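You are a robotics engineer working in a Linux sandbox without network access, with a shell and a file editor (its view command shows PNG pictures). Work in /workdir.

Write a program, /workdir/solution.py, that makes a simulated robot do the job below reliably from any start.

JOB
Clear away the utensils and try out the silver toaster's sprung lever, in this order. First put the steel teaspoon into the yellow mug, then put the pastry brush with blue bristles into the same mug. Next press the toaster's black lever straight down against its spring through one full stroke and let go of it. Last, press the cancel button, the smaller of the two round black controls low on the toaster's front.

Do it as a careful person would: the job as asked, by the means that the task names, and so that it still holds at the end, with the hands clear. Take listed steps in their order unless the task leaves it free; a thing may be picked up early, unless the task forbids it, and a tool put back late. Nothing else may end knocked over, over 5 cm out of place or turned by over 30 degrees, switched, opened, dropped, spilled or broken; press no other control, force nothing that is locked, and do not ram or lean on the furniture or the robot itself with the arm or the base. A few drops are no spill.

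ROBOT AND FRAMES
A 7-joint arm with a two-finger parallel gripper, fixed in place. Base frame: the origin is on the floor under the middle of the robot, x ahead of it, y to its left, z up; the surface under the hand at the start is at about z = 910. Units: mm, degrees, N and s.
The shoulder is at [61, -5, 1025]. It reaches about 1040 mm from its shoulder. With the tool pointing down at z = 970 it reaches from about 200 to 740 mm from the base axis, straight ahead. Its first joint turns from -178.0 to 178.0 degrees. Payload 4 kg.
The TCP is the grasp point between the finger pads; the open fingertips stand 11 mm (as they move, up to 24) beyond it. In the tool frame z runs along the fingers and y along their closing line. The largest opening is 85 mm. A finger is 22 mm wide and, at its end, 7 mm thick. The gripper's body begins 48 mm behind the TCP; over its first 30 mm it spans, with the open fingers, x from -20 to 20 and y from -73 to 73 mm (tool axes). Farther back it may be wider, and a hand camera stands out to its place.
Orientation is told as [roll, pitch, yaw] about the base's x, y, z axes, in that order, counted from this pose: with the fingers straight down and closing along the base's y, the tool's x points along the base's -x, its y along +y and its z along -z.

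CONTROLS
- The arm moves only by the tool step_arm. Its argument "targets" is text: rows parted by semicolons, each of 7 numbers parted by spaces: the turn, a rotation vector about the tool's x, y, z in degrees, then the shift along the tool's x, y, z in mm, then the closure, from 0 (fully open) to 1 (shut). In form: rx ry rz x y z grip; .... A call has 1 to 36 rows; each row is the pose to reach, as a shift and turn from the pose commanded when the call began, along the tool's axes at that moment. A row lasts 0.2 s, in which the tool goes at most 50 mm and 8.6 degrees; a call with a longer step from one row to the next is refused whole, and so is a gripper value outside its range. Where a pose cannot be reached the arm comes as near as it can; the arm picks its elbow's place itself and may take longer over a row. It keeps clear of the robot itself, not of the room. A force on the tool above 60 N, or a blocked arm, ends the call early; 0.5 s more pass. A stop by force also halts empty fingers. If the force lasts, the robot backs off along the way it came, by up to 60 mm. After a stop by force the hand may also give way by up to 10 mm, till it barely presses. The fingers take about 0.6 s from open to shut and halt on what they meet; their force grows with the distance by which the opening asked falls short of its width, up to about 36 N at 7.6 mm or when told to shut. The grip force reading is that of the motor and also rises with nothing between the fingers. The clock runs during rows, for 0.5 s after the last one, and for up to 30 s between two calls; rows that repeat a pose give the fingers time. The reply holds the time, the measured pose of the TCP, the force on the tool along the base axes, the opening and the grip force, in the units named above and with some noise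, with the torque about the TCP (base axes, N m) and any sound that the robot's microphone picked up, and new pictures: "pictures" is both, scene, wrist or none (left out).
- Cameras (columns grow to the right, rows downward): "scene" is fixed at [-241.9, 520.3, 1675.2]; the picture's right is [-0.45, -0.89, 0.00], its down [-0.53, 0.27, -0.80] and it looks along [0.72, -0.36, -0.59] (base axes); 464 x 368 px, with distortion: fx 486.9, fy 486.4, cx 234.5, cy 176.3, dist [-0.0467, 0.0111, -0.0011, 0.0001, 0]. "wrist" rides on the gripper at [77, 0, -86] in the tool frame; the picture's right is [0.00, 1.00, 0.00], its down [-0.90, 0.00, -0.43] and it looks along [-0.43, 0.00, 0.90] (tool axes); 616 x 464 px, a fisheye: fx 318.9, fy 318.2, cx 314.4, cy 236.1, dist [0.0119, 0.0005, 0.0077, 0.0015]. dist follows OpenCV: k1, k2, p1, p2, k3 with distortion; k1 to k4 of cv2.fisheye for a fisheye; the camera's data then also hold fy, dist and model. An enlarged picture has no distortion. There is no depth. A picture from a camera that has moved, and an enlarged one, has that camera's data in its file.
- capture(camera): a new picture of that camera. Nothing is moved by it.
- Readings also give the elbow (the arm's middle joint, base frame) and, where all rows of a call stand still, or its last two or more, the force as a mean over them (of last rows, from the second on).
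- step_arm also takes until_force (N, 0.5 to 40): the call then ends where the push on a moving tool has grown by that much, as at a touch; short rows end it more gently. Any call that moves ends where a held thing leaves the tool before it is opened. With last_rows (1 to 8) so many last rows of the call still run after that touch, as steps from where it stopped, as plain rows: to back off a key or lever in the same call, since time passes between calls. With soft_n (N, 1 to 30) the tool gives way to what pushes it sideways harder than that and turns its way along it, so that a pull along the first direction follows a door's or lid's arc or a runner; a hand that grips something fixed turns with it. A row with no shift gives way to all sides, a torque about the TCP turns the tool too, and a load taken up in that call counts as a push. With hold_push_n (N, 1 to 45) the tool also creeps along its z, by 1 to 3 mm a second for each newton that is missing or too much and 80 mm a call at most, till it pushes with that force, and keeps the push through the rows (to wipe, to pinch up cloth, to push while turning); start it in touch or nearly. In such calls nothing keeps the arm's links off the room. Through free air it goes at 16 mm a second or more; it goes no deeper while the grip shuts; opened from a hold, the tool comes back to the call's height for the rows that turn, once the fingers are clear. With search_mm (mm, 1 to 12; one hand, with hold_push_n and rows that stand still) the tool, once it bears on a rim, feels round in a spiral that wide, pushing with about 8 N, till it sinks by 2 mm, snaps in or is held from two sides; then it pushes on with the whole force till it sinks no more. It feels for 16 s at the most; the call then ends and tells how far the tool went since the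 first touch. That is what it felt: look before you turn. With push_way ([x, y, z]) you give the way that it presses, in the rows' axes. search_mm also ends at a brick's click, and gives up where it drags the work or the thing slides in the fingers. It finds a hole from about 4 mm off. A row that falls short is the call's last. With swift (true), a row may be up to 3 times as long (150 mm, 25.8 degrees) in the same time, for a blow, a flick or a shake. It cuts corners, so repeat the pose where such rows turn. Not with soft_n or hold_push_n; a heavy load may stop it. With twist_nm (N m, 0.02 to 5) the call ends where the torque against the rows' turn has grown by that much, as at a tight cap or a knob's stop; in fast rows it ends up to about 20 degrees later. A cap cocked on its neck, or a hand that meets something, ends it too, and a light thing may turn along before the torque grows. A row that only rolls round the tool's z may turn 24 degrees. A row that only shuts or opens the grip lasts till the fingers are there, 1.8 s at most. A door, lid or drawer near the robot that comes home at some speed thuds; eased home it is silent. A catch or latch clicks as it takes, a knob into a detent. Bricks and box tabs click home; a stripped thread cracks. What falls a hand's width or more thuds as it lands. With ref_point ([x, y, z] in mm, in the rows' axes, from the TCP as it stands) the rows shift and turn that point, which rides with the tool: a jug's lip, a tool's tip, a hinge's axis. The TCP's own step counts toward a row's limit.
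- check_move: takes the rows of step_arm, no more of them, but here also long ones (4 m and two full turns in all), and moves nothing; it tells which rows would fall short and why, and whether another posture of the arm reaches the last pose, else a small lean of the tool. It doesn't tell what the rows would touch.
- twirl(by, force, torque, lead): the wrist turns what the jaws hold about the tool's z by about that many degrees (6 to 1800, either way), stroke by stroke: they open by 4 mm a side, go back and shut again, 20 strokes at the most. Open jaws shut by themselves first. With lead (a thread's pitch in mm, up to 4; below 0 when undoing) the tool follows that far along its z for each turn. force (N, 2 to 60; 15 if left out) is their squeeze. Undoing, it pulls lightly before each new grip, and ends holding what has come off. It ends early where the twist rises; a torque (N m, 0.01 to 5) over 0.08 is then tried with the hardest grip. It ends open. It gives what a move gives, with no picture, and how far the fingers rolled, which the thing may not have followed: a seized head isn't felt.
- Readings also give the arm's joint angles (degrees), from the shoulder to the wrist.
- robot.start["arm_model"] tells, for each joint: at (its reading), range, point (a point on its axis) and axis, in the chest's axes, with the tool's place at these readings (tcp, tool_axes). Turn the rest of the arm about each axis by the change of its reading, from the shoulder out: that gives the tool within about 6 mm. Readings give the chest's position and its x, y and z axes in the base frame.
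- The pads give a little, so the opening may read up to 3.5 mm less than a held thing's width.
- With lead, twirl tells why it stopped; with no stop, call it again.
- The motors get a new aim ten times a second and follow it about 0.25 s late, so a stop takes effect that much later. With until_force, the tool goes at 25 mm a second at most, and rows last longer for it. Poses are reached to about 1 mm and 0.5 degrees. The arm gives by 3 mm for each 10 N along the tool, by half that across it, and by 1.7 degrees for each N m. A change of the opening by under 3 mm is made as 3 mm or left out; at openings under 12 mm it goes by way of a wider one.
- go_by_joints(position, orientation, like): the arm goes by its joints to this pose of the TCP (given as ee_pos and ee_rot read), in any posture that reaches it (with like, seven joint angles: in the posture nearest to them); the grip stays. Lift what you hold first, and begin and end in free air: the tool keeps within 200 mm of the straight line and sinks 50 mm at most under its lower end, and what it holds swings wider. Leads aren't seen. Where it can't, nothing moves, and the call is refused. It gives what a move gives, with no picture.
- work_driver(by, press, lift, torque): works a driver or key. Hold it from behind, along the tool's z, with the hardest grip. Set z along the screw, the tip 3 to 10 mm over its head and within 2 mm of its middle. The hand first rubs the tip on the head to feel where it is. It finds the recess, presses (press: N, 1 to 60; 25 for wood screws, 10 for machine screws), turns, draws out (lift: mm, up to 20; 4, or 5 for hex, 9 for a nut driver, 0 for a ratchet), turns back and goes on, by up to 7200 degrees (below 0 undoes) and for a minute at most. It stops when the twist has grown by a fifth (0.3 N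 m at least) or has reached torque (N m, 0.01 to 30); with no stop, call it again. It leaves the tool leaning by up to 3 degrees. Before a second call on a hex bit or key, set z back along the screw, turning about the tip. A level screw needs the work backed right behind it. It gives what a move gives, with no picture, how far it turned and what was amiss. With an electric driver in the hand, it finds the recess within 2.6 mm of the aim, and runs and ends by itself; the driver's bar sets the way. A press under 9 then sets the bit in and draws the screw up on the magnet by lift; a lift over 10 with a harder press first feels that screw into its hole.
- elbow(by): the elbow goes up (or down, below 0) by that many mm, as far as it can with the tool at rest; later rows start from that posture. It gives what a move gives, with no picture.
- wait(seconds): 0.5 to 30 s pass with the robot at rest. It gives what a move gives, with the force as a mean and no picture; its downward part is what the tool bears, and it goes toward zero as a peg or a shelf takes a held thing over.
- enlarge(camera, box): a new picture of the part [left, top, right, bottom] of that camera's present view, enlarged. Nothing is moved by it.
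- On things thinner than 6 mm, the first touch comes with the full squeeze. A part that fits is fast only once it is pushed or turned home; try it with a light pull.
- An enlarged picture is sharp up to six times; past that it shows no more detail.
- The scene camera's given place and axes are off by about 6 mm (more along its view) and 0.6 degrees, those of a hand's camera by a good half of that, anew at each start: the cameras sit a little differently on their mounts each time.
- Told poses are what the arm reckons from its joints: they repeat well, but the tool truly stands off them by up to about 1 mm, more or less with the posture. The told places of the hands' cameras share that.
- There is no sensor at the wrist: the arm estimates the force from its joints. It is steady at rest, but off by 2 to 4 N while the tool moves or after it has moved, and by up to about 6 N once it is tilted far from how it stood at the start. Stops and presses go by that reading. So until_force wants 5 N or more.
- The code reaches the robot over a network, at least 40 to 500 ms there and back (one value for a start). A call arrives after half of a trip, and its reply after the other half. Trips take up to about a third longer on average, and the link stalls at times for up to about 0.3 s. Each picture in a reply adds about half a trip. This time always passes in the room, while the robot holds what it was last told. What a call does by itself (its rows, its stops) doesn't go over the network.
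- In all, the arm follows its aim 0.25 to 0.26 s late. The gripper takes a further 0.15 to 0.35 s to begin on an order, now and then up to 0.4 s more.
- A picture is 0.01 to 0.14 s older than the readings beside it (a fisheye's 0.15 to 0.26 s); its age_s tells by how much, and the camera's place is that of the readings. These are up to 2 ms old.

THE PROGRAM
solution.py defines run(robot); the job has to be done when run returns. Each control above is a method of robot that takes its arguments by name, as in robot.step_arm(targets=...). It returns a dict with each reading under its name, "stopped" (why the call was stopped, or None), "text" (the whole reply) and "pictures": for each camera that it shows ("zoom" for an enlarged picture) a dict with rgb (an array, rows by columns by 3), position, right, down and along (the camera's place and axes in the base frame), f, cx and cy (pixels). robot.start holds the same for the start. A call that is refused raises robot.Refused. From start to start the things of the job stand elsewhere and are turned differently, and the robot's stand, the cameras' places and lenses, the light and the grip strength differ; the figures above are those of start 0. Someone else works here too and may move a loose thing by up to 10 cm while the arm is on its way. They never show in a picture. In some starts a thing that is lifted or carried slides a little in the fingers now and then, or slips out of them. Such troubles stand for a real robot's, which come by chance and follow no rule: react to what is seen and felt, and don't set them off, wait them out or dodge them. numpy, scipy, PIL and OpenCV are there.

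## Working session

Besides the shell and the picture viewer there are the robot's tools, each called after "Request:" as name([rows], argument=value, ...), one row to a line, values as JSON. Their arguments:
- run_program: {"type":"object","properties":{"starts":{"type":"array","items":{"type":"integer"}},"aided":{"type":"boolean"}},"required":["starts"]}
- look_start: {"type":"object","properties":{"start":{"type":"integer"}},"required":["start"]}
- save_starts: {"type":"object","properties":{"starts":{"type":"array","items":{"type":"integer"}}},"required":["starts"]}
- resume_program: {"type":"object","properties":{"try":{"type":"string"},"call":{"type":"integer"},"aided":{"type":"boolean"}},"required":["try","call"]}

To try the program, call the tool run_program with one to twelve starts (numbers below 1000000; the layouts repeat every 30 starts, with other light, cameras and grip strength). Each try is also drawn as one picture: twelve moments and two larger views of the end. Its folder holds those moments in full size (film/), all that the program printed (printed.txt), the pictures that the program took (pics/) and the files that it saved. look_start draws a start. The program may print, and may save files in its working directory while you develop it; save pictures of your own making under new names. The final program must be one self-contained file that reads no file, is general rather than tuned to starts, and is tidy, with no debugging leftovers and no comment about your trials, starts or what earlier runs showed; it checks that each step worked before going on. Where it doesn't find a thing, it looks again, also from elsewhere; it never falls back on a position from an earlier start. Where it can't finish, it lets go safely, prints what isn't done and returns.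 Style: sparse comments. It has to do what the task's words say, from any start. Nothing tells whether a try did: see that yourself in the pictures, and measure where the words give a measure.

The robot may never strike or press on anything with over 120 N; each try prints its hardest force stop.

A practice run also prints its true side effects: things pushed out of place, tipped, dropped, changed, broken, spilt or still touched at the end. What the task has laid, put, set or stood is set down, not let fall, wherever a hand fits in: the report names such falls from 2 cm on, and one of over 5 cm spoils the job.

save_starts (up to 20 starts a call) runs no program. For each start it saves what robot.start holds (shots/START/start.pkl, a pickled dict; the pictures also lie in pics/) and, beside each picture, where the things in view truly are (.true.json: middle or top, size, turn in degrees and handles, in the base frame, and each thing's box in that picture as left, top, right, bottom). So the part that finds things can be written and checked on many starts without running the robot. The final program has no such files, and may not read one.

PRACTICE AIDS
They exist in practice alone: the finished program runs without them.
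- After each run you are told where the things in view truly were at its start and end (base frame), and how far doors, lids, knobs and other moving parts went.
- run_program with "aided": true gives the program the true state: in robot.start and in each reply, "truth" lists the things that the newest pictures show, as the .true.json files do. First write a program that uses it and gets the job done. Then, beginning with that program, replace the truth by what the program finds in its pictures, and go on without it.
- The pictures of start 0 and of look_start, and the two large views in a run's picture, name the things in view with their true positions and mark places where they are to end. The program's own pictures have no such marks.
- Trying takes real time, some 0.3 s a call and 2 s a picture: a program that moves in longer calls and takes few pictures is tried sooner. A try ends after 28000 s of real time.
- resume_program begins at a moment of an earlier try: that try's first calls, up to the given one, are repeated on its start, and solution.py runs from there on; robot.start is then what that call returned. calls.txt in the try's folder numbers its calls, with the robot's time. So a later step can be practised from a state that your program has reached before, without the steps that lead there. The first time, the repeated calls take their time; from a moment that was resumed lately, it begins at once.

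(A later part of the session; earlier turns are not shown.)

```bash
cd /workdir; mkdir -p dev view; cat > dev/mont.py <<'E'
import pickle,sys,cv2,numpy as np
def load(s): return pickle.load(open(f'/workdir/shots/{s}/start.pkl','rb'))
def mont(ims,cols):
    h=max(i.shape[0] for i in ims);w=max(i.shape[1] for i in ims)
    rows=(len(ims)+cols-1)//cols
    M=np.zeros((rows*h,cols*w,3),np.uint8)
    for k,i in enumerate(ims): M[k//cols*h:k//cols*h+i.shape[0],k%cols*w:k%cols*w+i.shape[1]]=i
    return M
if __name__=='__main__':
    cam=sys.argv[1];a,b=int(sys.argv[2]),int(sys.argv[3])
    ims=[]
    for s in range(a,b):
        im=load(s)['pictures'][cam]['rgb'][...,::-1].copy()
        cv2.putText(im,str(s),(5,20),0,0.7,(0,0,255),2);ims.append(im)
    cv2.imwrite(f'/workdir/view/m_{cam}_{a}.png',mont(ims,int(sys.argv[4])))
E
python3 dev/mont.py scene 0 12 4; python3 dev/mont.py scene 12 24 4;python3 dev/mont.py wrist 0 9 3
python3 - <<'E'
import json,pickle
for s in range(40):
    T={}
    for c in ('scene','wrist'):
        for t in json.load(open(f'/workdir/shots/{s}/pics/000_{c}.true.json'))['things']: T.setdefault(t['name'],t); T[t['name']].setdefault('cams','');T[t['name']]['cams']+=c[0]
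    d=pickle.load(open(f'/workdir/shots/{s}/start.pkl','rb'))
    print(s,d['ee_pos'],d['ee_rot'],d['pictures']['scene']['position'],d['chest position'])
    for n in ('teaspoon','mug','pastry brush'):
        t=T.get(n)
        if t: print('   ',n,t['cams'],t['centre'],t['size'],t['yaw'],t['tilt'],t['foot_top_z'],t['handles'])
    for n in ('toaster lever','toaster cancel button','toaster browning dial'):
        t=T.get(n)
        if t: print('   ',n,t['cams'],t['centre'],t['handles'],t['axis'],t['shut_open'])
    print('    other',[(n,t['centre']) for n,t in T.items() if n not in('teaspoon','mug','pastry brush') and not n.startswith('toaster ') and not n.startswith('kettle ')])
E
```

```text
0 [367.7, -80.1, 1233.3] [0.0, -0.1, -0.1] [-241.9  520.3 1675.2] [0.1, -0.0, 1024.9]
    teaspoon sw [446.0, 427.0, 917.0] [140.0, 29.0, 14.0] 135.0 0 [910.0, 924.0] [[460.0, 413.0, 917.0]]
    mug sw [339.0, -28.0, 957.0] [116.0, 78.0, 95.0] -1.0 0 [910.0, 1005.0] [[392.0, -29.0, 965.0]]
    pastry brush sw [570.0, 250.0, 1105.0] [206.0, 36.0, 11.0] 0.0 0 [1100.0, 1111.0] [[531.0, 250.0, 1105.0]]
    toaster lever sw [571.0, 250.0, 1036.0] [[452.0, 250.0, 1073.0]] [0.0, 0.0, -1.0] [0.0, 76.0]
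    toaster cancel button sw [465.0, 280.0, 948.0] [[464.0, 280.0, 948.0]] [1.0, 0.0, 0.0] [0.0, 2.0]
    toaster browning dial sw [462.0, 220.0, 948.0] [[461.0, 220.0, 948.0]] [1.0, 0.0, 0.0] [0.0, 250.0]
    other [('kettle', [612.0, -263.0, 1024.0])]
1 [363.8, -96.2, 1233.2] [-0.1, 0.0, 0.0] [ 235.3  617.6 1877. ] [0.2, -0.1, 1024.8]
    teaspoon sw [450.0, 449.0, 917.0] [140.0, 29.0, 14.0] 33.0 0 [910.0, 924.0] [[434.0, 438.0, 917.0]]
    mug sw [432.0, -157.0, 957.0] [116.0, 78.0, 95.0] 114.0 0 [910.0, 1005.0] [[410.0, -108.0, 965.0]]
    pastry brush sw [570.0, 250.0, 1105.0] [206.0, 36.0, 11.0] 0.0 0 [1100.0, 1111.0] [[531.0, 250.0, 1105.0]]
    toaster lever sw [571.0, 250.0, 1036.0] [[452.0, 250.0, 1073.0]] [0.0, 0.0, -1.0] [0.0, 76.0]
    toaster cancel button sw [465.0, 280.0, 948.0] [[464.0, 280.0, 948.0]] [1.0, 0.0, 0.0] [0.0, 2.0]
    toaster browning dial sw [462.0, 220.0, 948.0] [[461.0, 220.0, 948.0]] [1.0, 0.0, 0.0] [0.0, 250.0]
    other [('kettle', [612.0, -263.0, 1024.0])]
2 [373.5, 42.4, 1232.7] [-0.1, 0.0, 0.0] [ 496.  -250.1 1810.6] [0.0, -0.1, 1024.9]
    teaspoon sw [402.0, 478.0, 917.0] [140.0, 29.0, 14.0] -1.0 0 [910.0, 924.0] [[383.0, 478.0, 917.0]]
    mug sw [646.0, 40.0, 957.0] [116.0, 78.0, 95.0] -87.0 0 [910.0, 1005.0] [[649.0, -14.0, 965.0]]
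    pastry brush sw [570.0, 250.0, 1105.0] [206.0, 36.0, 11.0] 0.0 0 [1100.0, 1111.0] [[531.0, 250.0, 1105.0]]
    toaster lever sw [571.0, 250.0, 1036.0] [[452.0, 250.0, 1073.0]] [0.0, 0.0, -1.0] [0.0, 76.0]
    toaster cancel button sw [465.0, 280.0, 948.0] [[464.0, 280.0, 948.0]] [1.0, 0.0, 0.0] [0.0, 2.0]
    toaster browning dial sw [462.0, 220.0, 948.0] [[461.0, 220.0, 948.0]] [1.0, 0.0, 0.0] [0.0, 250.0]
    other [('toaster', [602.0, 250.0, 1005.0])]
3 [376.4, 2.4, 1232.8] [0.0, 0.0, -0.1] [ 462.1  643.4 1805.6] [-0.0, 0.1, 1024.7]
    teaspoon sw [213.0, 366.0, 917.0] [140.0, 29.0, 14.0] -73.0 0 [910.0, 924.0] [[207.0, 384.0, 917.0]]
    mug sw [365.0, -113.0, 957.0] [116.0, 78.0, 95.0] -109.0 0 [910.0, 1005.0] [[348.0, -164.0, 965.0]]
    pastry brush sw [520.0, 300.0, 1105.0] [206.0, 36.0, 11.0] 0.0 0 [1100.0, 1111.0] [[481.0, 300.0, 1105.0]]
    toaster lever sw [521.0, 300.0, 1036.0] [[402.0, 300.0, 1073.0]] [0.0, 0.0, -1.0] [0.0, 76.0]
    toaster cancel button sw [415.0, 330.0, 948.0] [[414.0, 330.0, 948.0]] [1.0, 0.0, 0.0] [0.0, 2.0]
    toaster browning dial sw [412.0, 270.0, 948.0] [[411.0, 270.0, 948.0]] [1.0, 0.0, 0.0] [0.0, 250.0]
    other [('kettle', [562.0, -213.0, 1024.0]), ('toaster', [552.0, 300.0, 1005.0])]
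4 [296.0, 352.1, 1232.7] [0.0, 0.0, 0.0] [ 226.2 -414.3 1787.4] [0.0, 0.1, 1024.9]
    teaspoon sw [478.0, 469.0, 917.0] [140.0, 29.0, 14.0] -18.0 0 [910.0, 924.0] [[460.0, 475.0, 917.0]]
    mug sw [260.0, -3.0, 957.0] [116.0, 78.0, 95.0] 163.0 0 [910.0, 1005.0] [[209.0, 13.0, 965.0]]
    pastry brush sw [520.0, 200.0, 1105.0] [206.0, 36.0, 11.0] 0.0 0 [1100.0, 1111.0] [[481.0, 200.0, 1105.0]]
    toaster lever sw [521.0, 200.0, 1036.0] [[402.0, 200.0, 1073.0]] [0.0, 0.0, -1.0] [0.0, 76.0]
    toaster cancel button sw [415.0, 230.0, 948.0] [[414.0, 230.0, 948.0]] [1.0, 0.0, 0.0] [0.0, 2.0]
    toaster browning dial sw [412.0, 170.0, 948.0] [[411.0, 170.0, 948.0]] [1.0, 0.0, 0.0] [0.0, 250.0]
    other [('toaster', [552.0, 200.0, 1005.0])]
5 [298.9, 349.0, 1233.2] [0.1, 0.0, 0.0] [-345.9  510.2 1677.9] [0.1, 0.0, 1024.7]
    teaspoon sw [492.0, 604.0, 917.0] [140.0, 29.0, 14.0] 16.0 0 [910.0, 924.0] [[473.0, 599.0, 917.0]]
    mug sw [239.0, 159.0, 957.0] [116.0, 78.0, 95.0] 170.0 0 [910.0, 1005.0] [[187.0, 168.0, 965.0]]
    pastry brush sw [520.0, 300.0, 1105.0] [206.0, 36.0, 11.0] 0.0 0 [1100.0, 1111.0] [[481.0, 300.0, 1105.0]]
    toaster lever sw [521.0, 300.0, 1036.0] [[402.0, 300.0, 1073.0]] [0.0, 0.0, -1.0] [0.0, 76.0]
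    toaster cancel button sw [415.0, 330.0, 948.0] [[414.0, 330.0, 948.0]] [1.0, 0.0, 0.0] [0.0, 2.0]
    toaster browning dial sw [412.0, 270.0, 948.0] [[411.0, 270.0, 948.0]] [1.0, 0.0, 0.0] [0.0, 250.0]
    other [('toaster', [552.0, 300.0, 1005.0])]
6 [403.2, 220.9, 1232.9] [0.0, 0.0, 0.0] [ 631.6  563.4 1756.8] [0.1, -0.0, 1024.8]
    teaspoon sw [379.0, 166.0, 917.0] [140.0, 29.0, 14.0] -49.0 0 [910.0, 924.0] [[366.0, 180.0, 917.0]]
    mug sw [397.0, -280.0, 957.0] [116.0, 78.0, 95.0] -155.0 0 [910.0, 1005.0] [[348.0, -303.0, 965.0]]
    pastry brush sw [620.0, 250.0, 1105.0] [206.0, 36.0, 11.0] 0.0 0 [1100.0, 1111.0] [[581.0, 250.0, 1105.0]]
    toaster lever sw [621.0, 250.0, 1036.0] [[502.0, 250.0, 1073.0]] [0.0, 0.0, -1.0] [0.0, 76.0]
    toaster cancel button sw [515.0, 280.0, 948.0] [[514.0, 280.0, 948.0]] [1.0, 0.0, 0.0] [0.0, 2.0]
    toaster browning dial sw [512.0, 220.0, 948.0] [[511.0, 220.0, 948.0]] [1.0, 0.0, 0.0] [0.0, 250.0]
    other [('toaster', [652.0, 250.0, 1005.0])]
7 [347.7, 143.9, 1272.6] [0.1, -0.1, -0.1] [-193.   567.7 1679.8] [-0.1, -0.2, 1024.7]
    teaspoon sw [689.0, 478.0, 917.0] [140.0, 29.0, 14.0] -22.0 0 [910.0, 924.0] [[671.0, 485.0, 917.0]]
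    mug sw [376.0, -136.0, 957.0] [116.0, 78.0, 95.0] 154.0 0 [910.0, 1005.0] [[328.0, -113.0, 965.0]]
    pastry brush sw [620.0, 250.0, 1105.0] [206.0, 36.0, 11.0] 0.0 0 [1100.0, 1111.0] [[581.0, 250.0, 1105.0]]
    toaster lever sw [621.0, 250.0, 1036.0] [[502.0, 250.0, 1073.0]] [0.0, 0.0, -1.0] [0.0, 76.0]
    toaster cancel button sw [515.0, 280.0, 948.0] [[514.0, 280.0, 948.0]] [1.0, 0.0, 0.0] [0.0, 2.0]
    toaster browning dial sw [512.0, 220.0, 948.0] [[511.0, 220.0, 948.0]] [1.0, 0.0, 0.0] [0.0, 250.0]
    other [('toaster', [652.0, 250.0, 1005.0])]
8 [363.8, -96.6, 1232.7] [-0.1, 0.0, 0.0] [ -30.1  578.4 1667.5] [-0.0, 0.0, 1024.7]
    teaspoon sw [340.0, 283.0, 917.0] [140.0, 29.0, 14.0] -98.0 0 [910.0, 924.0] [[343.0, 302.0, 917.0]]
    mug sw [383.0, -171.0, 957.0] [116.0, 78.0, 95.0] -106.0 0 [910.0, 1005.0] [[369.0, -223.0, 965.0]]
    pastry brush sw [620.0, 300.0, 1105.0] [206.0, 36.0, 11.0] 0.0 0 [1100.0, 1111.0] [[581.0, 300.0, 1105.0]]
    toaster lever sw [621.0, 300.0, 1036.0] [[502.0, 300.0, 1073.0]] [0.0, 0.0, -1.0] [0.0, 76.0]
    toaster cancel button sw [515.0, 330.0, 948.0] [[514.0, 330.0, 948.0]] [1.0, 0.0, 0.0] [0.0, 2.0]
    other [('kettle', [662.0, -213.0, 1024.0])]
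9 [411.8, 204.2, 1232.9] [0.0, 0.0, 0.0] [-189.3  416.9 1591.7] [0.1, -0.2, 1024.7]
    teaspoon sw [309.0, 220.0, 917.0] [140.0, 29.0, 14.0] 139.0 0 [910.0, 924.0] [[324.0, 207.0, 917.0]]
    mug sw [499.0, 25.0, 957.0] [116.0, 78.0, 95.0] -30.0 0 [910.0, 1005.0] [[545.0, -2.0, 965.0]]
    pastry brush sw [520.0, 250.0, 1105.0] [206.0, 36.0, 11.0] 0.0 0 [1100.0, 1111.0] [[481.0, 250.0, 1105.0]]
    toaster lever sw [521.0, 250.0, 1036.0] [[402.0, 250.0, 1073.0]] [0.0, 0.0, -1.0] [0.0, 76.0]
    toaster cancel button sw [415.0, 280.0, 948.0] [[414.0, 280.0, 948.0]] [1.0, 0.0, 0.0] [0.0, 2.0]
    toaster browning dial sw [412.0, 220.0, 948.0] [[411.0, 220.0, 948.0]] [1.0, 0.0, 0.0] [0.0, 250.0]
    other [('toaster', [552.0, 250.0, 1005.0])]
10 [302.1, 224.4, 1233.3] [0.1, 0.0, 0.0] [ 211.9 -500.9 1857.8] [-0.1, 0.0, 1024.9]
    teaspoon sw [430.0, 281.0, 917.0] [140.0, 29.0, 14.0] 9.0 0 [910.0, 924.0] [[411.0, 278.0, 917.0]]
    mug sw [338.0, -216.0, 957.0] [116.0, 78.0, 95.0] -52.0 0 [910.0, 1005.0] [[371.0, -259.0, 965.0]]
    pastry brush sw [620.0, 250.0, 1105.0] [206.0, 36.0, 11.0] 0.0 0 [1100.0, 1111.0] [[581.0, 250.0, 1105.0]]
    toaster lever sw [621.0, 250.0, 1036.0] [[502.0, 250.0, 1073.0]] [0.0, 0.0, -1.0] [0.0, 76.0]
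    toaster browning dial sw [512.0, 220.0, 948.0] [[511.0, 220.0, 948.0]] [1.0, 0.0, 0.0] [0.0, 250.0]
    other [('toaster', [652.0, 250.0, 1005.0])]
11 [375.7, -14.1, 1232.7] [0.0, 0.1, 0.1] [ 590.5 -361.5 1797. ] [0.1, -0.0, 1024.8]
    teaspoon sw [609.0, 565.0, 917.0] [140.0, 29.0, 14.0] -9.0 0 [910.0, 924.0] [[590.0, 568.0, 917.0]]
    mug sw [507.0, -49.0, 957.0] [116.0, 78.0, 95.0] -75.0 0 [910.0, 1005.0] [[521.0, -101.0, 965.0]]
    pastry brush sw [620.0, 250.0, 1105.0] [206.0, 36.0, 11.0] 0.0 0 [1100.0, 1111.0] [[581.0, 250.0, 1105.0]]
    toaster lever sw [621.0, 250.0, 1036.0] [[502.0, 250.0, 1073.0]] [0.0, 0.0, -1.0] [0.0, 76.0]
    toaster cancel button sw [515.0, 280.0, 948.0] [[514.0, 280.0, 948.0]] [1.0, 0.0, 0.0] [0.0, 2.0]
    toaster browning dial sw [512.0, 220.0, 948.0] [[511.0, 220.0, 948.0]] [1.0, 0.0, 0.0] [0.0, 250.0]
    other [('kettle', [662.0, -263.0, 1024.0])]
12 [362.8, -100.3, 1233.0] [0.0, 0.0, 0.0] [ 448.3 -338.7 1789.4] [0.0, -0.0, 1024.9]
    teaspoon sw [430.0, 408.0, 917.0] [140.0, 29.0, 14.0] -101.0 0 [910.0, 924.0] [[433.0, 427.0, 917.0]]
    mug sw [498.0, -38.0, 957.0] [116.0, 78.0, 95.0] 172.0 0 [910.0, 1005.0] [[445.0, -31.0, 965.0]]
    pastry brush sw [570.0, 200.0, 1105.0] [206.0, 36.0, 11.0] 0.0 0 [1100.0, 1111.0] [[531.0, 200.0, 1105.0]]
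    toaster lever sw [571.0, 200.0, 1036.0] [[452.0, 200.0, 1073.0]] [0.0, 0.0, -1.0] [0.0, 76.0]
    toaster cancel button sw [465.0, 230.0, 948.0] [[464.0, 230.0, 948.0]] [1.0, 0.0, 0.0] [0.0, 2.0]
    toaster browning dial sw [462.0, 170.0, 948.0] [[461.0, 170.0, 948.0]] [1.0, 0.0, 0.0] [0.0, 250.0]
    other [('kettle', [612.0, -313.0, 1024.0])]
13 [150.7, 344.8, 1233.2] [0.0, 0.0, 0.0] [ 293.  -733.2 1769.9] [0.0, -0.1, 1024.7]
    teaspoon sw [277.0, 401.0, 917.0] [140.0, 29.0, 14.0] -67.0 0 [910.0, 924.0] [[270.0, 419.0, 917.0]]
    mug sw [347.0, 114.0, 957.0] [116.0, 78.0, 95.0] -152.0 0 [910.0, 1005.0] [[300.0, 89.0, 965.0]]
    pastry brush sw [520.0, 300.0, 1105.0] [206.0, 36.0, 11.0] 0.0 0 [1100.0, 1111.0] [[481.0, 300.0, 1105.0]]
    toaster lever sw [521.0, 300.0, 1036.0] [[402.0, 300.0, 1073.0]] [0.0, 0.0, -1.0] [0.0, 76.0]
    toaster browning dial sw [412.0, 270.0, 948.0] [[411.0, 270.0, 948.0]] [1.0, 0.0, 0.0] [0.0, 250.0]
    other []
14 [269.4, 262.8, 1262.8] [0.0, 0.0, 0.0] [ 589.8  572.9 1882.8] [-0.0, 0.0, 1025.0]
    teaspoon sw [381.0, 355.0, 917.0] [140.0, 29.0, 14.0] -154.0 0 [910.0, 924.0] [[398.0, 364.0, 917.0]]
    mug sw [392.0, -249.0, 957.0] [116.0, 78.0, 95.0] 29.0 0 [910.0, 1005.0] [[438.0, -223.0, 965.0]]
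    pastry brush sw [620.0, 250.0, 1105.0] [206.0, 36.0, 11.0] 0.0 0 [1100.0, 1111.0] [[581.0, 250.0, 1105.0]]
    toaster lever sw [621.0, 250.0, 1036.0] [[502.0, 250.0, 1073.0]] [0.0, 0.0, -1.0] [0.0, 76.0]
    toaster browning dial sw [512.0, 220.0, 948.0] [[511.0, 220.0, 948.0]] [1.0, 0.0, 0.0] [0.0, 250.0]
    other []
15 [218.5, 306.8, 1233.6] [0.1, -0.1, -0.1] [ 356.8 -439.1 1738.9] [-0.0, 0.0, 1024.7]
    teaspoon sw [315.0, 538.0, 917.0] [140.0, 29.0, 14.0] -24.0 0 [910.0, 924.0] [[297.0, 546.0, 917.0]]
    mug sw [554.0, -2.0, 957.0] [116.0, 78.0, 95.0] 66.0 0 [910.0, 1005.0] [[576.0, 47.0, 965.0]]
    pastry brush sw [520.0, 250.0, 1105.0] [206.0, 36.0, 11.0] 0.0 0 [1100.0, 1111.0] [[481.0, 250.0, 1105.0]]
    toaster lever sw [521.0, 250.0, 1036.0] [[402.0, 250.0, 1073.0]] [0.0, 0.0, -1.0] [0.0, 76.0]
    toaster browning dial sw [412.0, 220.0, 948.0] [[411.0, 220.0, 948.0]] [1.0, 0.0, 0.0] [0.0, 250.0]
    other [('toaster', [552.0, 250.0, 1005.0])]
16 [358.6, -113.4, 1233.0] [0.0, 0.0, -0.1] [-157.3  461.3 1644.4] [-0.0, -0.0, 1024.8]
    teaspoon sw [560.0, 374.0, 917.0] [140.0, 29.0, 14.0] -113.0 0 [910.0, 924.0] [[568.0, 392.0, 917.0]]
    mug sw [618.0, -16.0, 957.0] [116.0, 78.0, 95.0] -60.0 0 [910.0, 1005.0] [[645.0, -62.0, 965.0]]
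    pastry brush sw [570.0, 200.0, 1105.0] [206.0, 36.0, 11.0] 0.0 0 [1100.0, 1111.0] [[531.0, 200.0, 1105.0]]
    toaster lever sw [571.0, 200.0, 1036.0] [[452.0, 200.0, 1073.0]] [0.0, 0.0, -1.0] [0.0, 76.0]
    toaster cancel button sw [465.0, 230.0, 948.0] [[464.0, 230.0, 948.0]] [1.0, 0.0, 0.0] [0.0, 2.0]
    toaster browning dial sw [462.0, 170.0, 948.0] [[461.0, 170.0, 948.0]] [1.0, 0.0, 0.0] [0.0, 250.0]
    other [('kettle', [612.0, -313.0, 1024.0])]
17 [364.3, -95.9, 1233.2] [-0.1, 0.0, -0.1] [-396.   597.  1872.2] [0.0, -0.1, 1024.7]
    teaspoon sw [568.0, 467.0, 917.0] [140.0, 29.0, 14.0] 122.0 0 [910.0, 924.0] [[579.0, 451.0, 917.0]]
    mug sw [427.0, 203.0, 957.0] [116.0, 78.0, 95.0] 27.0 0 [910.0, 1005.0] [[475.0, 228.0, 965.0]]
    pastry brush sw [620.0, 250.0, 1105.0] [206.0, 36.0, 11.0] 0.0 0 [1100.0, 1111.0] [[581.0, 250.0, 1105.0]]
    toaster lever sw [621.0, 250.0, 1036.0] [[502.0, 250.0, 1073.0]] [0.0, 0.0, -1.0] [0.0, 76.0]
    toaster cancel button sw [515.0, 280.0, 948.0] [[514.0, 280.0, 948.0]] [1.0, 0.0, 0.0] [0.0, 2.0]
    toaster browning dial sw [512.0, 220.0, 948.0] [[511.0, 220.0, 948.0]] [1.0, 0.0, 0.0] [0.0, 250.0]
    other [('kettle', [662.0, -263.0, 1024.0])]
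18 [367.5, -80.1, 1232.9] [-0.2, 0.0, -0.1] [ 329.4 -894.4 2038.3] [-0.1, -0.1, 1024.8]
    teaspoon sw [271.0, 264.0, 917.0] [140.0, 29.0, 14.0] -74.0 0 [910.0, 924.0] [[266.0, 283.0, 917.0]]
    mug sw [288.0, -241.0, 957.0] [116.0, 78.0, 95.0] -2.0 0 [910.0, 1005.0] [[341.0, -242.0, 965.0]]
    pastry brush sw [570.0, 200.0, 1105.0] [206.0, 36.0, 11.0] 0.0 0 [1100.0, 1111.0] [[531.0, 200.0, 1105.0]]
    toaster lever sw [571.0, 200.0, 1036.0] [[452.0, 200.0, 1073.0]] [0.0, 0.0, -1.0] [0.0, 76.0]
    toaster cancel button sw [465.0, 230.0, 948.0] [[464.0, 230.0, 948.0]] [1.0, 0.0, 0.0] [0.0, 2.0]
    toaster browning dial sw [462.0, 170.0, 948.0] [[461.0, 170.0, 948.0]] [1.0, 0.0, 0.0] [0.0, 250.0]
    other [('kettle', [612.0, -313.0, 1024.0]), ('toaster', [602.0, 200.0, 1005.0])]
19 [306.8, 217.3, 1254.3] [0.0, 0.0, 0.0] [ 266.2 -736.9 1704.8] [-0.1, 0.3, 1024.8]
    teaspoon sw [253.0, 356.0, 917.0] [140.0, 29.0, 14.0] 77.0 0 [910.0, 924.0] [[249.0, 337.0, 917.0]]
    mug sw [278.0, -260.0, 957.0] [116.0, 78.0, 95.0] 76.0 0 [910.0, 1005.0] [[291.0, -208.0, 965.0]]
    pastry brush sw [520.0, 200.0, 1105.0] [206.0, 36.0, 11.0] 0.0 0 [1100.0, 1111.0] [[481.0, 200.0, 1105.0]]
    toaster lever sw [521.0, 200.0, 1036.0] [[402.0, 200.0, 1073.0]] [0.0, 0.0, -1.0] [0.0, 76.0]
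    toaster browning dial sw [412.0, 170.0, 948.0] [[411.0, 170.0, 948.0]] [1.0, 0.0, 0.0] [0.0, 250.0]
    other [('toaster', [552.0, 200.0, 1005.0])]
20 [218.1, 306.8, 1233.3] [0.1, 0.0, -0.2] [ 368.7  501.8 1828.2] [0.2, -0.1, 1024.6]
    teaspoon sw [311.0, 157.0, 917.0] [140.0, 29.0, 14.0] 88.0 0 [910.0, 924.0] [[310.0, 138.0, 917.0]]
    mug sw [436.0, -224.0, 957.0] [116.0, 78.0, 95.0] 179.0 0 [910.0, 1005.0] [[382.0, -223.0, 965.0]]
    pastry brush sw [620.0, 250.0, 1105.0] [206.0, 36.0, 11.0] 0.0 0 [1100.0, 1111.0] [[581.0, 250.0, 1105.0]]
    toaster lever sw [621.0, 250.0, 1036.0] [[502.0, 250.0, 1073.0]] [0.0, 0.0, -1.0] [0.0, 76.0]
    toaster browning dial sw [512.0, 220.0, 948.0] [[511.0, 220.0, 948.0]] [1.0, 0.0, 0.0] [0.0, 250.0]
    other []
21 [304.2, -221.3, 1232.9] [0.0, 0.0, 0.0] [ 131.1  473.6 1567.1] [0.1, 0.2, 1024.6]
    teaspoon sw [559.0, 60.0, 917.0] [140.0, 29.0, 14.0] -39.0 0 [910.0, 924.0] [[543.0, 72.0, 917.0]]
    mug sw [392.0, -92.0, 957.0] [116.0, 78.0, 95.0] -141.0 0 [910.0, 1005.0] [[350.0, -125.0, 965.0]]
    pastry brush sw [615.0, -261.0, 1105.0] [206.0, 36.0, 11.0] -45.0 0 [1100.0, 1111.0] [[588.0, -234.0, 1105.0]]
    toaster lever sw [616.0, -262.0, 1036.0] [[532.0, -178.0, 1073.0]] [0.0, 0.0, -1.0] [0.0, 76.0]
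    toaster cancel button sw [562.0, -166.0, 948.0] [[561.0, -165.0, 948.0]] [0.71, -0.71, 0.0] [0.0, 2.0]
    toaster browning dial sw [517.0, -206.0, 948.0] [[517.0, -205.0, 948.0]] [0.71, -0.71, 0.0] [0.0, 250.0]
    other [('toaster', [638.0, -284.0, 1005.0])]
22 [346.3, -148.9, 1232.9] [-0.1, -0.1, 0.0] [ 512.5  584.7 1733.4] [0.1, 0.0, 1024.8]
    teaspoon sw [316.0, 248.0, 917.0] [140.0, 29.0, 14.0] 121.0 0 [910.0, 924.0] [[326.0, 231.0, 917.0]]
    mug sw [400.0, -176.0, 957.0] [116.0, 78.0, 95.0] 124.0 0 [910.0, 1005.0] [[370.0, -132.0, 965.0]]
    pastry brush sw [570.0, 250.0, 1105.0] [206.0, 36.0, 11.0] 0.0 0 [1100.0, 1111.0] [[531.0, 250.0, 1105.0]]
    toaster lever sw [571.0, 250.0, 1036.0] [[452.0, 250.0, 1073.0]] [0.0, 0.0, -1.0] [0.0, 76.0]
    toaster cancel button sw [465.0, 280.0, 948.0] [[464.0, 280.0, 948.0]] [1.0, 0.0, 0.0] [0.0, 2.0]
    other [('kettle', [612.0, -263.0, 1024.0])]
23 [296.0, 351.8, 1233.0] [0.0, 0.0, 0.0] [ 370.5 -235.8 1819.7] [-0.1, 0.0, 1024.7]
    teaspoon sw [294.0, 488.0, 917.0] [140.0, 29.0, 14.0] 32.0 0 [910.0, 924.0] [[278.0, 478.0, 917.0]]
    mug sw [257.0, 168.0, 957.0] [116.0, 78.0, 95.0] -53.0 0 [910.0, 1005.0] [[289.0, 125.0, 965.0]]
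    pastry brush sw [520.0, 250.0, 1105.0] [206.0, 36.0, 11.0] 0.0 0 [1100.0, 1111.0] [[481.0, 250.0, 1105.0]]
    toaster lever sw [521.0, 250.0, 1036.0] [[402.0, 250.0, 1073.0]] [0.0, 0.0, -1.0] [0.0, 76.0]
    toaster cancel button sw [415.0, 280.0, 948.0] [[414.0, 280.0, 948.0]] [1.0, 0.0, 0.0] [0.0, 2.0]
    toaster browning dial sw [412.0, 220.0, 948.0] [[411.0, 220.0, 948.0]] [1.0, 0.0, 0.0] [0.0, 250.0]
    other [('toaster', [552.0, 250.0, 1005.0])]
24 [370.3, -63.6, 1232.9] [0.1, 0.0, -0.1] [ 531.5 -317.3 1789.7] [-0.1, -0.1, 1024.5]
    teaspoon sw [564.0, 476.0, 917.0] [140.0, 29.0, 14.0] 126.0 0 [910.0, 924.0] [[575.0, 460.0, 917.0]]
    mug sw [386.0, 57.0, 957.0] [116.0, 78.0, 95.0] -109.0 0 [910.0, 1005.0] [[369.0, 6.0, 965.0]]
    pastry brush sw [620.0, 200.0, 1105.0] [206.0, 36.0, 11.0] 0.0 0 [1100.0, 1111.0] [[581.0, 200.0, 1105.0]]
    toaster lever sw [621.0, 200.0, 1036.0] [[502.0, 200.0, 1073.0]] [0.0, 0.0, -1.0] [0.0, 76.0]
    toaster cancel button sw [515.0, 230.0, 948.0] [[514.0, 230.0, 948.0]] [1.0, 0.0, 0.0] [0.0, 2.0]
    toaster browning dial sw [512.0, 170.0, 948.0] [[511.0, 170.0, 948.0]] [1.0, 0.0, 0.0] [0.0, 250.0]
    other [('kettle', [662.0, -313.0, 1024.0])]
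25 [366.9, -83.2, 1233.0] [-0.1, -0.1, 0.0] [ 542.9  556.6 1726.3] [0.2, -0.1, 1024.5]
    teaspoon sw [361.0, 194.0, 917.0] [140.0, 29.0, 14.0] -143.0 0 [910.0, 924.0] [[376.0, 206.0, 917.0]]
    mug sw [370.0, -26.0, 957.0] [116.0, 78.0, 95.0] 162.0 0 [910.0, 1005.0] [[319.0, -9.0, 965.0]]
    pastry brush sw [570.0, 200.0, 1105.0] [206.0, 36.0, 11.0] 0.0 0 [1100.0, 1111.0] [[531.0, 200.0, 1105.0]]
    toaster lever sw [571.0, 200.0, 1036.0] [[452.0, 200.0, 1073.0]] [0.0, 0.0, -1.0] [0.0, 76.0]
    toaster cancel button sw [465.0, 230.0, 948.0] [[464.0, 230.0, 948.0]] [1.0, 0.0, 0.0] [0.0, 2.0]
    toaster browning dial sw [462.0, 170.0, 948.0] [[461.0, 170.0, 948.0]] [1.0, 0.0, 0.0] [0.0, 250.0]
    other [('kettle', [612.0, -313.0, 1024.0]), ('toaster', [602.0, 200.0, 1005.0])]
26 [334.5, 315.8, 1233.3] [0.1, -0.1, 0.0] [ 263.2 -814.8 1875.2] [0.2, 0.0, 1024.7]
    teaspoon sw [328.0, 492.0, 917.0] [140.0, 29.0, 14.0] 171.0 0 [910.0, 924.0] [[347.0, 489.0, 917.0]]
    mug sw [362.0, -71.0, 957.0] [116.0, 78.0, 95.0] -123.0 0 [910.0, 1005.0] [[333.0, -116.0, 965.0]]
    pastry brush sw [570.0, 250.0, 1105.0] [206.0, 36.0, 11.0] 0.0 0 [1100.0, 1111.0] [[531.0, 250.0, 1105.0]]
    toaster lever sw [571.0, 250.0, 1036.0] [[452.0, 250.0, 1073.0]] [0.0, 0.0, -1.0] [0.0, 76.0]
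    toaster browning dial sw [462.0, 220.0, 948.0] [[461.0, 220.0, 948.0]] [1.0, 0.0, 0.0] [0.0, 250.0]
    other [('toaster', [602.0, 250.0, 1005.0])]
27 [304.7, 220.9, 1233.2] [0.0, -0.1, 0.1] [ 532.8 -467.9 1715.2] [0.0, -0.0, 1024.9]
    teaspoon sw [269.0, 306.0, 917.0] [140.0, 29.0, 14.0] -61.0 0 [910.0, 924.0] [[260.0, 323.0, 917.0]]
    mug sw [235.0, 20.0, 957.0] [116.0, 78.0, 95.0] 117.0 0 [910.0, 1005.0] [[210.0, 68.0, 965.0]]
    pastry brush sw [520.0, 200.0, 1105.0] [206.0, 36.0, 11.0] 0.0 0 [1100.0, 1111.0] [[481.0, 200.0, 1105.0]]
    toaster lever sw [521.0, 200.0, 1036.0] [[402.0, 200.0, 1073.0]] [0.0, 0.0, -1.0] [0.0, 76.0]
    toaster cancel button sw [415.0, 230.0, 948.0] [[414.0, 230.0, 948.0]] [1.0, 0.0, 0.0] [0.0, 2.0]
    toaster browning dial sw [412.0, 170.0, 948.0] [[411.0, 170.0, 948.0]] [1.0, 0.0, 0.0] [0.0, 250.0]
    other [('toaster', [552.0, 200.0, 1005.0])]
28 [331.7, 177.2, 1264.3] [0.0, 0.0, -0.1] [ 512.1 -123.3 2069. ] [-0.0, 0.0, 1024.8]
    teaspoon sw [569.0, 357.0, 917.0] [140.0, 29.0, 14.0] -1.0 0 [910.0, 924.0] [[550.0, 357.0, 917.0]]
    mug sw [315.0, -284.0, 957.0] [116.0, 78.0, 95.0] 75.0 0 [910.0, 1005.0] [[329.0, -232.0, 965.0]]
    pastry brush sw [570.0, 200.0, 1105.0] [206.0, 36.0, 11.0] 0.0 0 [1100.0, 1111.0] [[531.0, 200.0, 1105.0]]
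    toaster lever sw [571.0, 200.0, 1036.0] [[452.0, 200.0, 1073.0]] [0.0, 0.0, -1.0] [0.0, 76.0]
    toaster browning dial sw [462.0, 170.0, 948.0] [[461.0, 170.0, 948.0]] [1.0, 0.0, 0.0] [0.0, 250.0]
    other [('toaster', [602.0, 200.0, 1005.0])]
29 [412.8, 203.1, 1232.9] [0.1, 0.0, -0.3] [ 536.6 -504.2 1700.5] [-0.0, 0.0, 1024.9]
    teaspoon sw [435.0, 486.0, 917.0] [140.0, 29.0, 14.0] 92.0 0 [910.0, 924.0] [[436.0, 467.0, 917.0]]
    mug sw [296.0, 7.0, 957.0] [116.0, 78.0, 95.0] 44.0 0 [910.0, 1005.0] [[335.0, 45.0, 965.0]]
    pastry brush sw [570.0, 250.0, 1105.0] [206.0, 36.0, 11.0] 0.0 0 [1100.0, 1111.0] [[531.0, 250.0, 1105.0]]
    toaster lever sw [571.0, 250.0, 1036.0] [[452.0, 250.0, 1073.0]] [0.0, 0.0, -1.0] [0.0, 76.0]
    toaster cancel button sw [465.0, 280.0, 948.0] [[464.0, 280.0, 948.0]] [1.0, 0.0, 0.0] [0.0, 2.0]
    toaster browning dial sw [462.0, 220.0, 948.0] [[461.0, 220.0, 948.0]] [1.0, 0.0, 0.0] [0.0, 250.0]
    other [('toaster', [602.0, 250.0, 1005.0])]
30 [375.2, 30.5, 1233.1] [0.0, -0.1, -0.1] [-116.6  488.5 1811.2] [0.1, -0.1, 1024.9]
    teaspoon sw [446.0, 427.0, 917.0] [140.0, 29.0, 14.0] 135.0 0 [910.0, 924.0] [[460.0, 413.0, 917.0]]
    mug sw [339.0, -28.0, 957.0] [116.0, 78.0, 95.0] -1.0 0 [910.0, 1005.0] [[392.0, -29.0, 965.0]]
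    pastry brush sw [570.0, 250.0, 1105.0] [206.0, 36.0, 11.0] 0.0 0 [1100.0, 1111.0] [[531.0, 250.0, 1105.0]]
    toaster lever sw [571.0, 250.0, 1036.0] [[452.0, 250.0, 1073.0]] [0.0, 0.0, -1.0] [0.0, 76.0]
    toaster cancel button sw [465.0, 280.0, 948.0] [[464.0, 280.0, 948.0]] [1.0, 0.0, 0.0] [0.0, 2.0]
    toaster browning dial sw [462.0, 220.0, 948.0] [[461.0, 220.0, 948.0]] [1.0, 0.0, 0.0] [0.0, 250.0]
    other [('toaster', [602.0, 250.0, 1005.0]), ('kettle', [612.0, -263.0, 1024.0])]
31 [360.5, 107.8, 1233.2] [0.0, -0.1, -0.1] [ 459.7 -550.1 1768.3] [-0.1, 0.1, 1024.7]
    teaspoon sw [450.0, 449.0, 917.0] [140.0, 29.0, 14.0] 33.0 0 [910.0, 924.0] [[434.0, 438.0, 917.0]]
    mug sw [432.0, -157.0, 957.0] [116.0, 78.0, 95.0] 114.0 0 [910.0, 1005.0] [[410.0, -108.0, 965.0]]
    pastry brush sw [570.0, 250.0, 1105.0] [206.0, 36.0, 11.0] 0.0 0 [1100.0, 1111.0] [[531.0, 250.0, 1105.0]]
    toaster lever sw [571.0, 250.0, 1036.0] [[452.0, 250.0, 1073.0]] [0.0, 0.0, -1.0] [0.0, 76.0]
    toaster cancel button sw [465.0, 280.0, 948.0] [[464.0, 280.0, 948.0]] [1.0, 0.0, 0.0] [0.0, 2.0]
    toaster browning dial sw [462.0, 220.0, 948.0] [[461.0, 220.0, 948.0]] [1.0, 0.0, 0.0] [0.0, 250.0]
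    other [('toaster', [602.0, 250.0, 1005.0])]
32 [376.0, 19.2, 1233.2] [0.1, -0.1, -0.1] [ 475.  -271.1 1796.9] [-0.2, -0.1, 1025.1]
    teaspoon sw [402.0, 478.0, 917.0] [140.0, 29.0, 14.0] -1.0 0 [910.0, 924.0] [[383.0, 478.0, 917.0]]
    mug sw [646.0, 40.0, 957.0] [116.0, 78.0, 95.0] -87.0 0 [910.0, 1005.0] [[649.0, -14.0, 965.0]]
    pastry brush sw [570.0, 250.0, 1105.0] [206.0, 36.0, 11.0] 0.0 0 [1100.0, 1111.0] [[531.0, 250.0, 1105.0]]
    toaster lever sw [571.0, 250.0, 1036.0] [[452.0, 250.0, 1073.0]] [0.0, 0.0, -1.0] [0.0, 76.0]
    toaster browning dial sw [462.0, 220.0, 948.0] [[461.0, 220.0, 948.0]] [1.0, 0.0, 0.0] [0.0, 250.0]
    other [('toaster', [602.0, 250.0, 1005.0]), ('kettle', [612.0, -263.0, 1024.0])]
33 [299.2, 348.9, 1233.0] [0.0, 0.0, 0.0] [  444.1 -1264.6  1988.2] [-0.1, 0.0, 1024.7]
    teaspoon sw [213.0, 366.0, 917.0] [140.0, 29.0, 14.0] -73.0 0 [910.0, 924.0] [[207.0, 384.0, 917.0]]
    mug sw [365.0, -113.0, 957.0] [116.0, 78.0, 95.0] -109.0 0 [910.0, 1005.0] [[348.0, -164.0, 965.0]]
    pastry brush sw [520.0, 300.0, 1105.0] [206.0, 36.0, 11.0] 0.0 0 [1100.0, 1111.0] [[481.0, 300.0, 1105.0]]
    toaster lever sw [521.0, 300.0, 1036.0] [[402.0, 300.0, 1073.0]] [0.0, 0.0, -1.0] [0.0, 76.0]
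    toaster cancel button sw [415.0, 330.0, 948.0] [[414.0, 330.0, 948.0]] [1.0, 0.0, 0.0] [0.0, 2.0]
    toaster browning dial sw [412.0, 270.0, 948.0] [[411.0, 270.0, 948.0]] [1.0, 0.0, 0.0] [0.0, 250.0]
    other [('toaster', [552.0, 300.0, 1005.0])]
34 [363.0, -98.8, 1232.5] [-0.1, 0.1, -0.1] [-128.   549.4 1812.3] [0.0, 0.0, 1024.7]
    teaspoon sw [478.0, 469.0, 917.0] [140.0, 29.0, 14.0] -18.0 0 [910.0, 924.0] [[460.0, 475.0, 917.0]]
    mug sw [260.0, -3.0, 957.0] [116.0, 78.0, 95.0] 163.0 0 [910.0, 1005.0] [[209.0, 13.0, 965.0]]
    pastry brush sw [520.0, 200.0, 1105.0] [206.0, 36.0, 11.0] 0.0 0 [1100.0, 1111.0] [[481.0, 200.0, 1105.0]]
    toaster lever sw [521.0, 200.0, 1036.0] [[402.0, 200.0, 1073.0]] [0.0, 0.0, -1.0] [0.0, 76.0]
    toaster cancel button sw [415.0, 230.0, 948.0] [[414.0, 230.0, 948.0]] [1.0, 0.0, 0.0] [0.0, 2.0]
    toaster browning dial sw [412.0, 170.0, 948.0] [[411.0, 170.0, 948.0]] [1.0, 0.0, 0.0] [0.0, 250.0]
    other [('kettle', [562.0, -313.0, 1024.0]), ('toaster', [552.0, 200.0, 1005.0])]
35 [399.2, 229.2, 1233.4] [0.1, 0.1, -0.2] [ -90.6  609.8 1867.5] [0.1, -0.0, 1024.8]
    teaspoon sw [492.0, 604.0, 917.0] [140.0, 29.0, 14.0] 16.0 0 [910.0, 924.0] [[473.0, 599.0, 917.0]]
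    mug sw [239.0, 159.0, 957.0] [116.0, 78.0, 95.0] 170.0 0 [910.0, 1005.0] [[187.0, 168.0, 965.0]]
    pastry brush sw [520.0, 300.0, 1105.0] [206.0, 36.0, 11.0] 0.0 0 [1100.0, 1111.0] [[481.0, 300.0, 1105.0]]
    toaster lever sw [521.0, 300.0, 1036.0] [[402.0, 300.0, 1073.0]] [0.0, 0.0, -1.0] [0.0, 76.0]
    toaster cancel button sw [415.0, 330.0, 948.0] [[414.0, 330.0, 948.0]] [1.0, 0.0, 0.0] [0.0, 2.0]
    toaster browning dial sw [412.0, 270.0, 948.0] [[411.0, 270.0, 948.0]] [1.0, 0.0, 0.0] [0.0, 250.0]
    other [('toaster', [552.0, 300.0, 1005.0])]
36 [336.4, 313.4, 1233.3] [0.0, 0.0, 0.0] [ 477.9  603.2 1780.2] [-0.0, -0.0, 1024.9]
    teaspoon sw [379.0, 166.0, 917.0] [140.0, 29.0, 14.0] -49.0 0 [910.0, 924.0] [[366.0, 180.0, 917.0]]
    mug sw [397.0, -280.0, 957.0] [116.0, 78.0, 95.0] -155.0 0 [910.0, 1005.0] [[348.0, -303.0, 965.0]]
    pastry brush sw [620.0, 250.0, 1105.0] [206.0, 36.0, 11.0] 0.0 0 [1100.0, 1111.0] [[581.0, 250.0, 1105.0]]
    toaster lever sw [621.0, 250.0, 1036.0] [[502.0, 250.0, 1073.0]] [0.0, 0.0, -1.0] [0.0, 76.0]
    toaster cancel button sw [515.0, 280.0, 948.0] [[514.0, 280.0, 948.0]] [1.0, 0.0, 0.0] [0.0, 2.0]
    toaster browning dial sw [512.0, 220.0, 948.0] [[511.0, 220.0, 948.0]] [1.0, 0.0, 0.0] [0.0, 250.0]
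    other [('toaster', [652.0, 250.0, 1005.0])]
37 [374.6, -34.5, 1260.1] [0.0, -0.1, -0.1] [-134.3  444.3 1815.3] [-0.0, -0.0, 1024.9]
    teaspoon sw [689.0, 478.0, 917.0] [140.0, 29.0, 14.0] -22.0 0 [910.0, 924.0] [[671.0, 485.0, 917.0]]
    mug sw [376.0, -136.0, 957.0] [116.0, 78.0, 95.0] 154.0 0 [910.0, 1005.0] [[328.0, -113.0, 965.0]]
    pastry brush sw [620.0, 250.0, 1105.0] [206.0, 36.0, 11.0] 0.0 0 [1100.0, 1111.0] [[581.0, 250.0, 1105.0]]
    toaster lever sw [621.0, 250.0, 1036.0] [[502.0, 250.0, 1073.0]] [0.0, 0.0, -1.0] [0.0, 76.0]
    toaster cancel button sw [515.0, 280.0, 948.0] [[514.0, 280.0, 948.0]] [1.0, 0.0, 0.0] [0.0, 2.0]
    toaster browning dial sw [512.0, 220.0, 948.0] [[511.0, 220.0, 948.0]] [1.0, 0.0, 0.0] [0.0, 250.0]
    other []
38 [288.5, 241.0, 1233.2] [0.0, 0.0, -0.1] [ 625.8 -820.  1967.7] [-0.1, 0.2, 1024.7]
    teaspoon sw [340.0, 283.0, 917.0] [140.0, 29.0, 14.0] -98.0 0 [910.0, 924.0] [[343.0, 302.0, 917.0]]
    mug sw [383.0, -171.0, 957.0] [116.0, 78.0, 95.0] -106.0 0 [910.0, 1005.0] [[369.0, -223.0, 965.0]]
    pastry brush sw [620.0, 300.0, 1105.0] [206.0, 36.0, 11.0] 0.0 0 [1100.0, 1111.0] [[581.0, 300.0, 1105.0]]
    toaster lever sw [621.0, 300.0, 1036.0] [[502.0, 300.0, 1073.0]] [0.0, 0.0, -1.0] [0.0, 76.0]
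    toaster cancel button sw [515.0, 330.0, 948.0] [[514.0, 330.0, 948.0]] [1.0, 0.0, 0.0] [0.0, 2.0]
    toaster browning dial sw [512.0, 270.0, 948.0] [[511.0, 270.0, 948.0]] [1.0, 0.0, 0.0] [0.0, 250.0]
    other [('toaster', [652.0, 300.0, 1005.0])]
39 [419.2, 187.6, 1233.4] [0.0, 0.0, -0.1] [-250.5  414.1 1508.7] [0.0, 0.1, 1024.7]
    teaspoon sw [309.0, 220.0, 917.0] [140.0, 29.0, 14.0] 139.0 0 [910.0, 924.0] [[324.0, 207.0, 917.0]]
    mug sw [499.0, 25.0, 957.0] [116.0, 78.0, 95.0] -30.0 0 [910.0, 1005.0] [[545.0, -2.0, 965.0]]
    pastry brush sw [520.0, 250.0, 1105.0] [206.0, 36.0, 11.0] 0.0 0 [1100.0, 1111.0] [[481.0, 250.0, 1105.0]]
    toaster lever sw [521.0, 250.0, 1036.0] [[402.0, 250.0, 1073.0]] [0.0, 0.0, -1.0] [0.0, 76.0]
    toaster cancel button sw [415.0, 280.0, 948.0] [[414.0, 280.0, 948.0]] [1.0, 0.0, 0.0] [0.0, 2.0]
    toaster browning dial sw [412.0, 220.0, 948.0] [[411.0, 220.0, 948.0]] [1.0, 0.0, 0.0] [0.0, 250.0]
    other [('toaster', [552.0, 250.0, 1005.0])]
```

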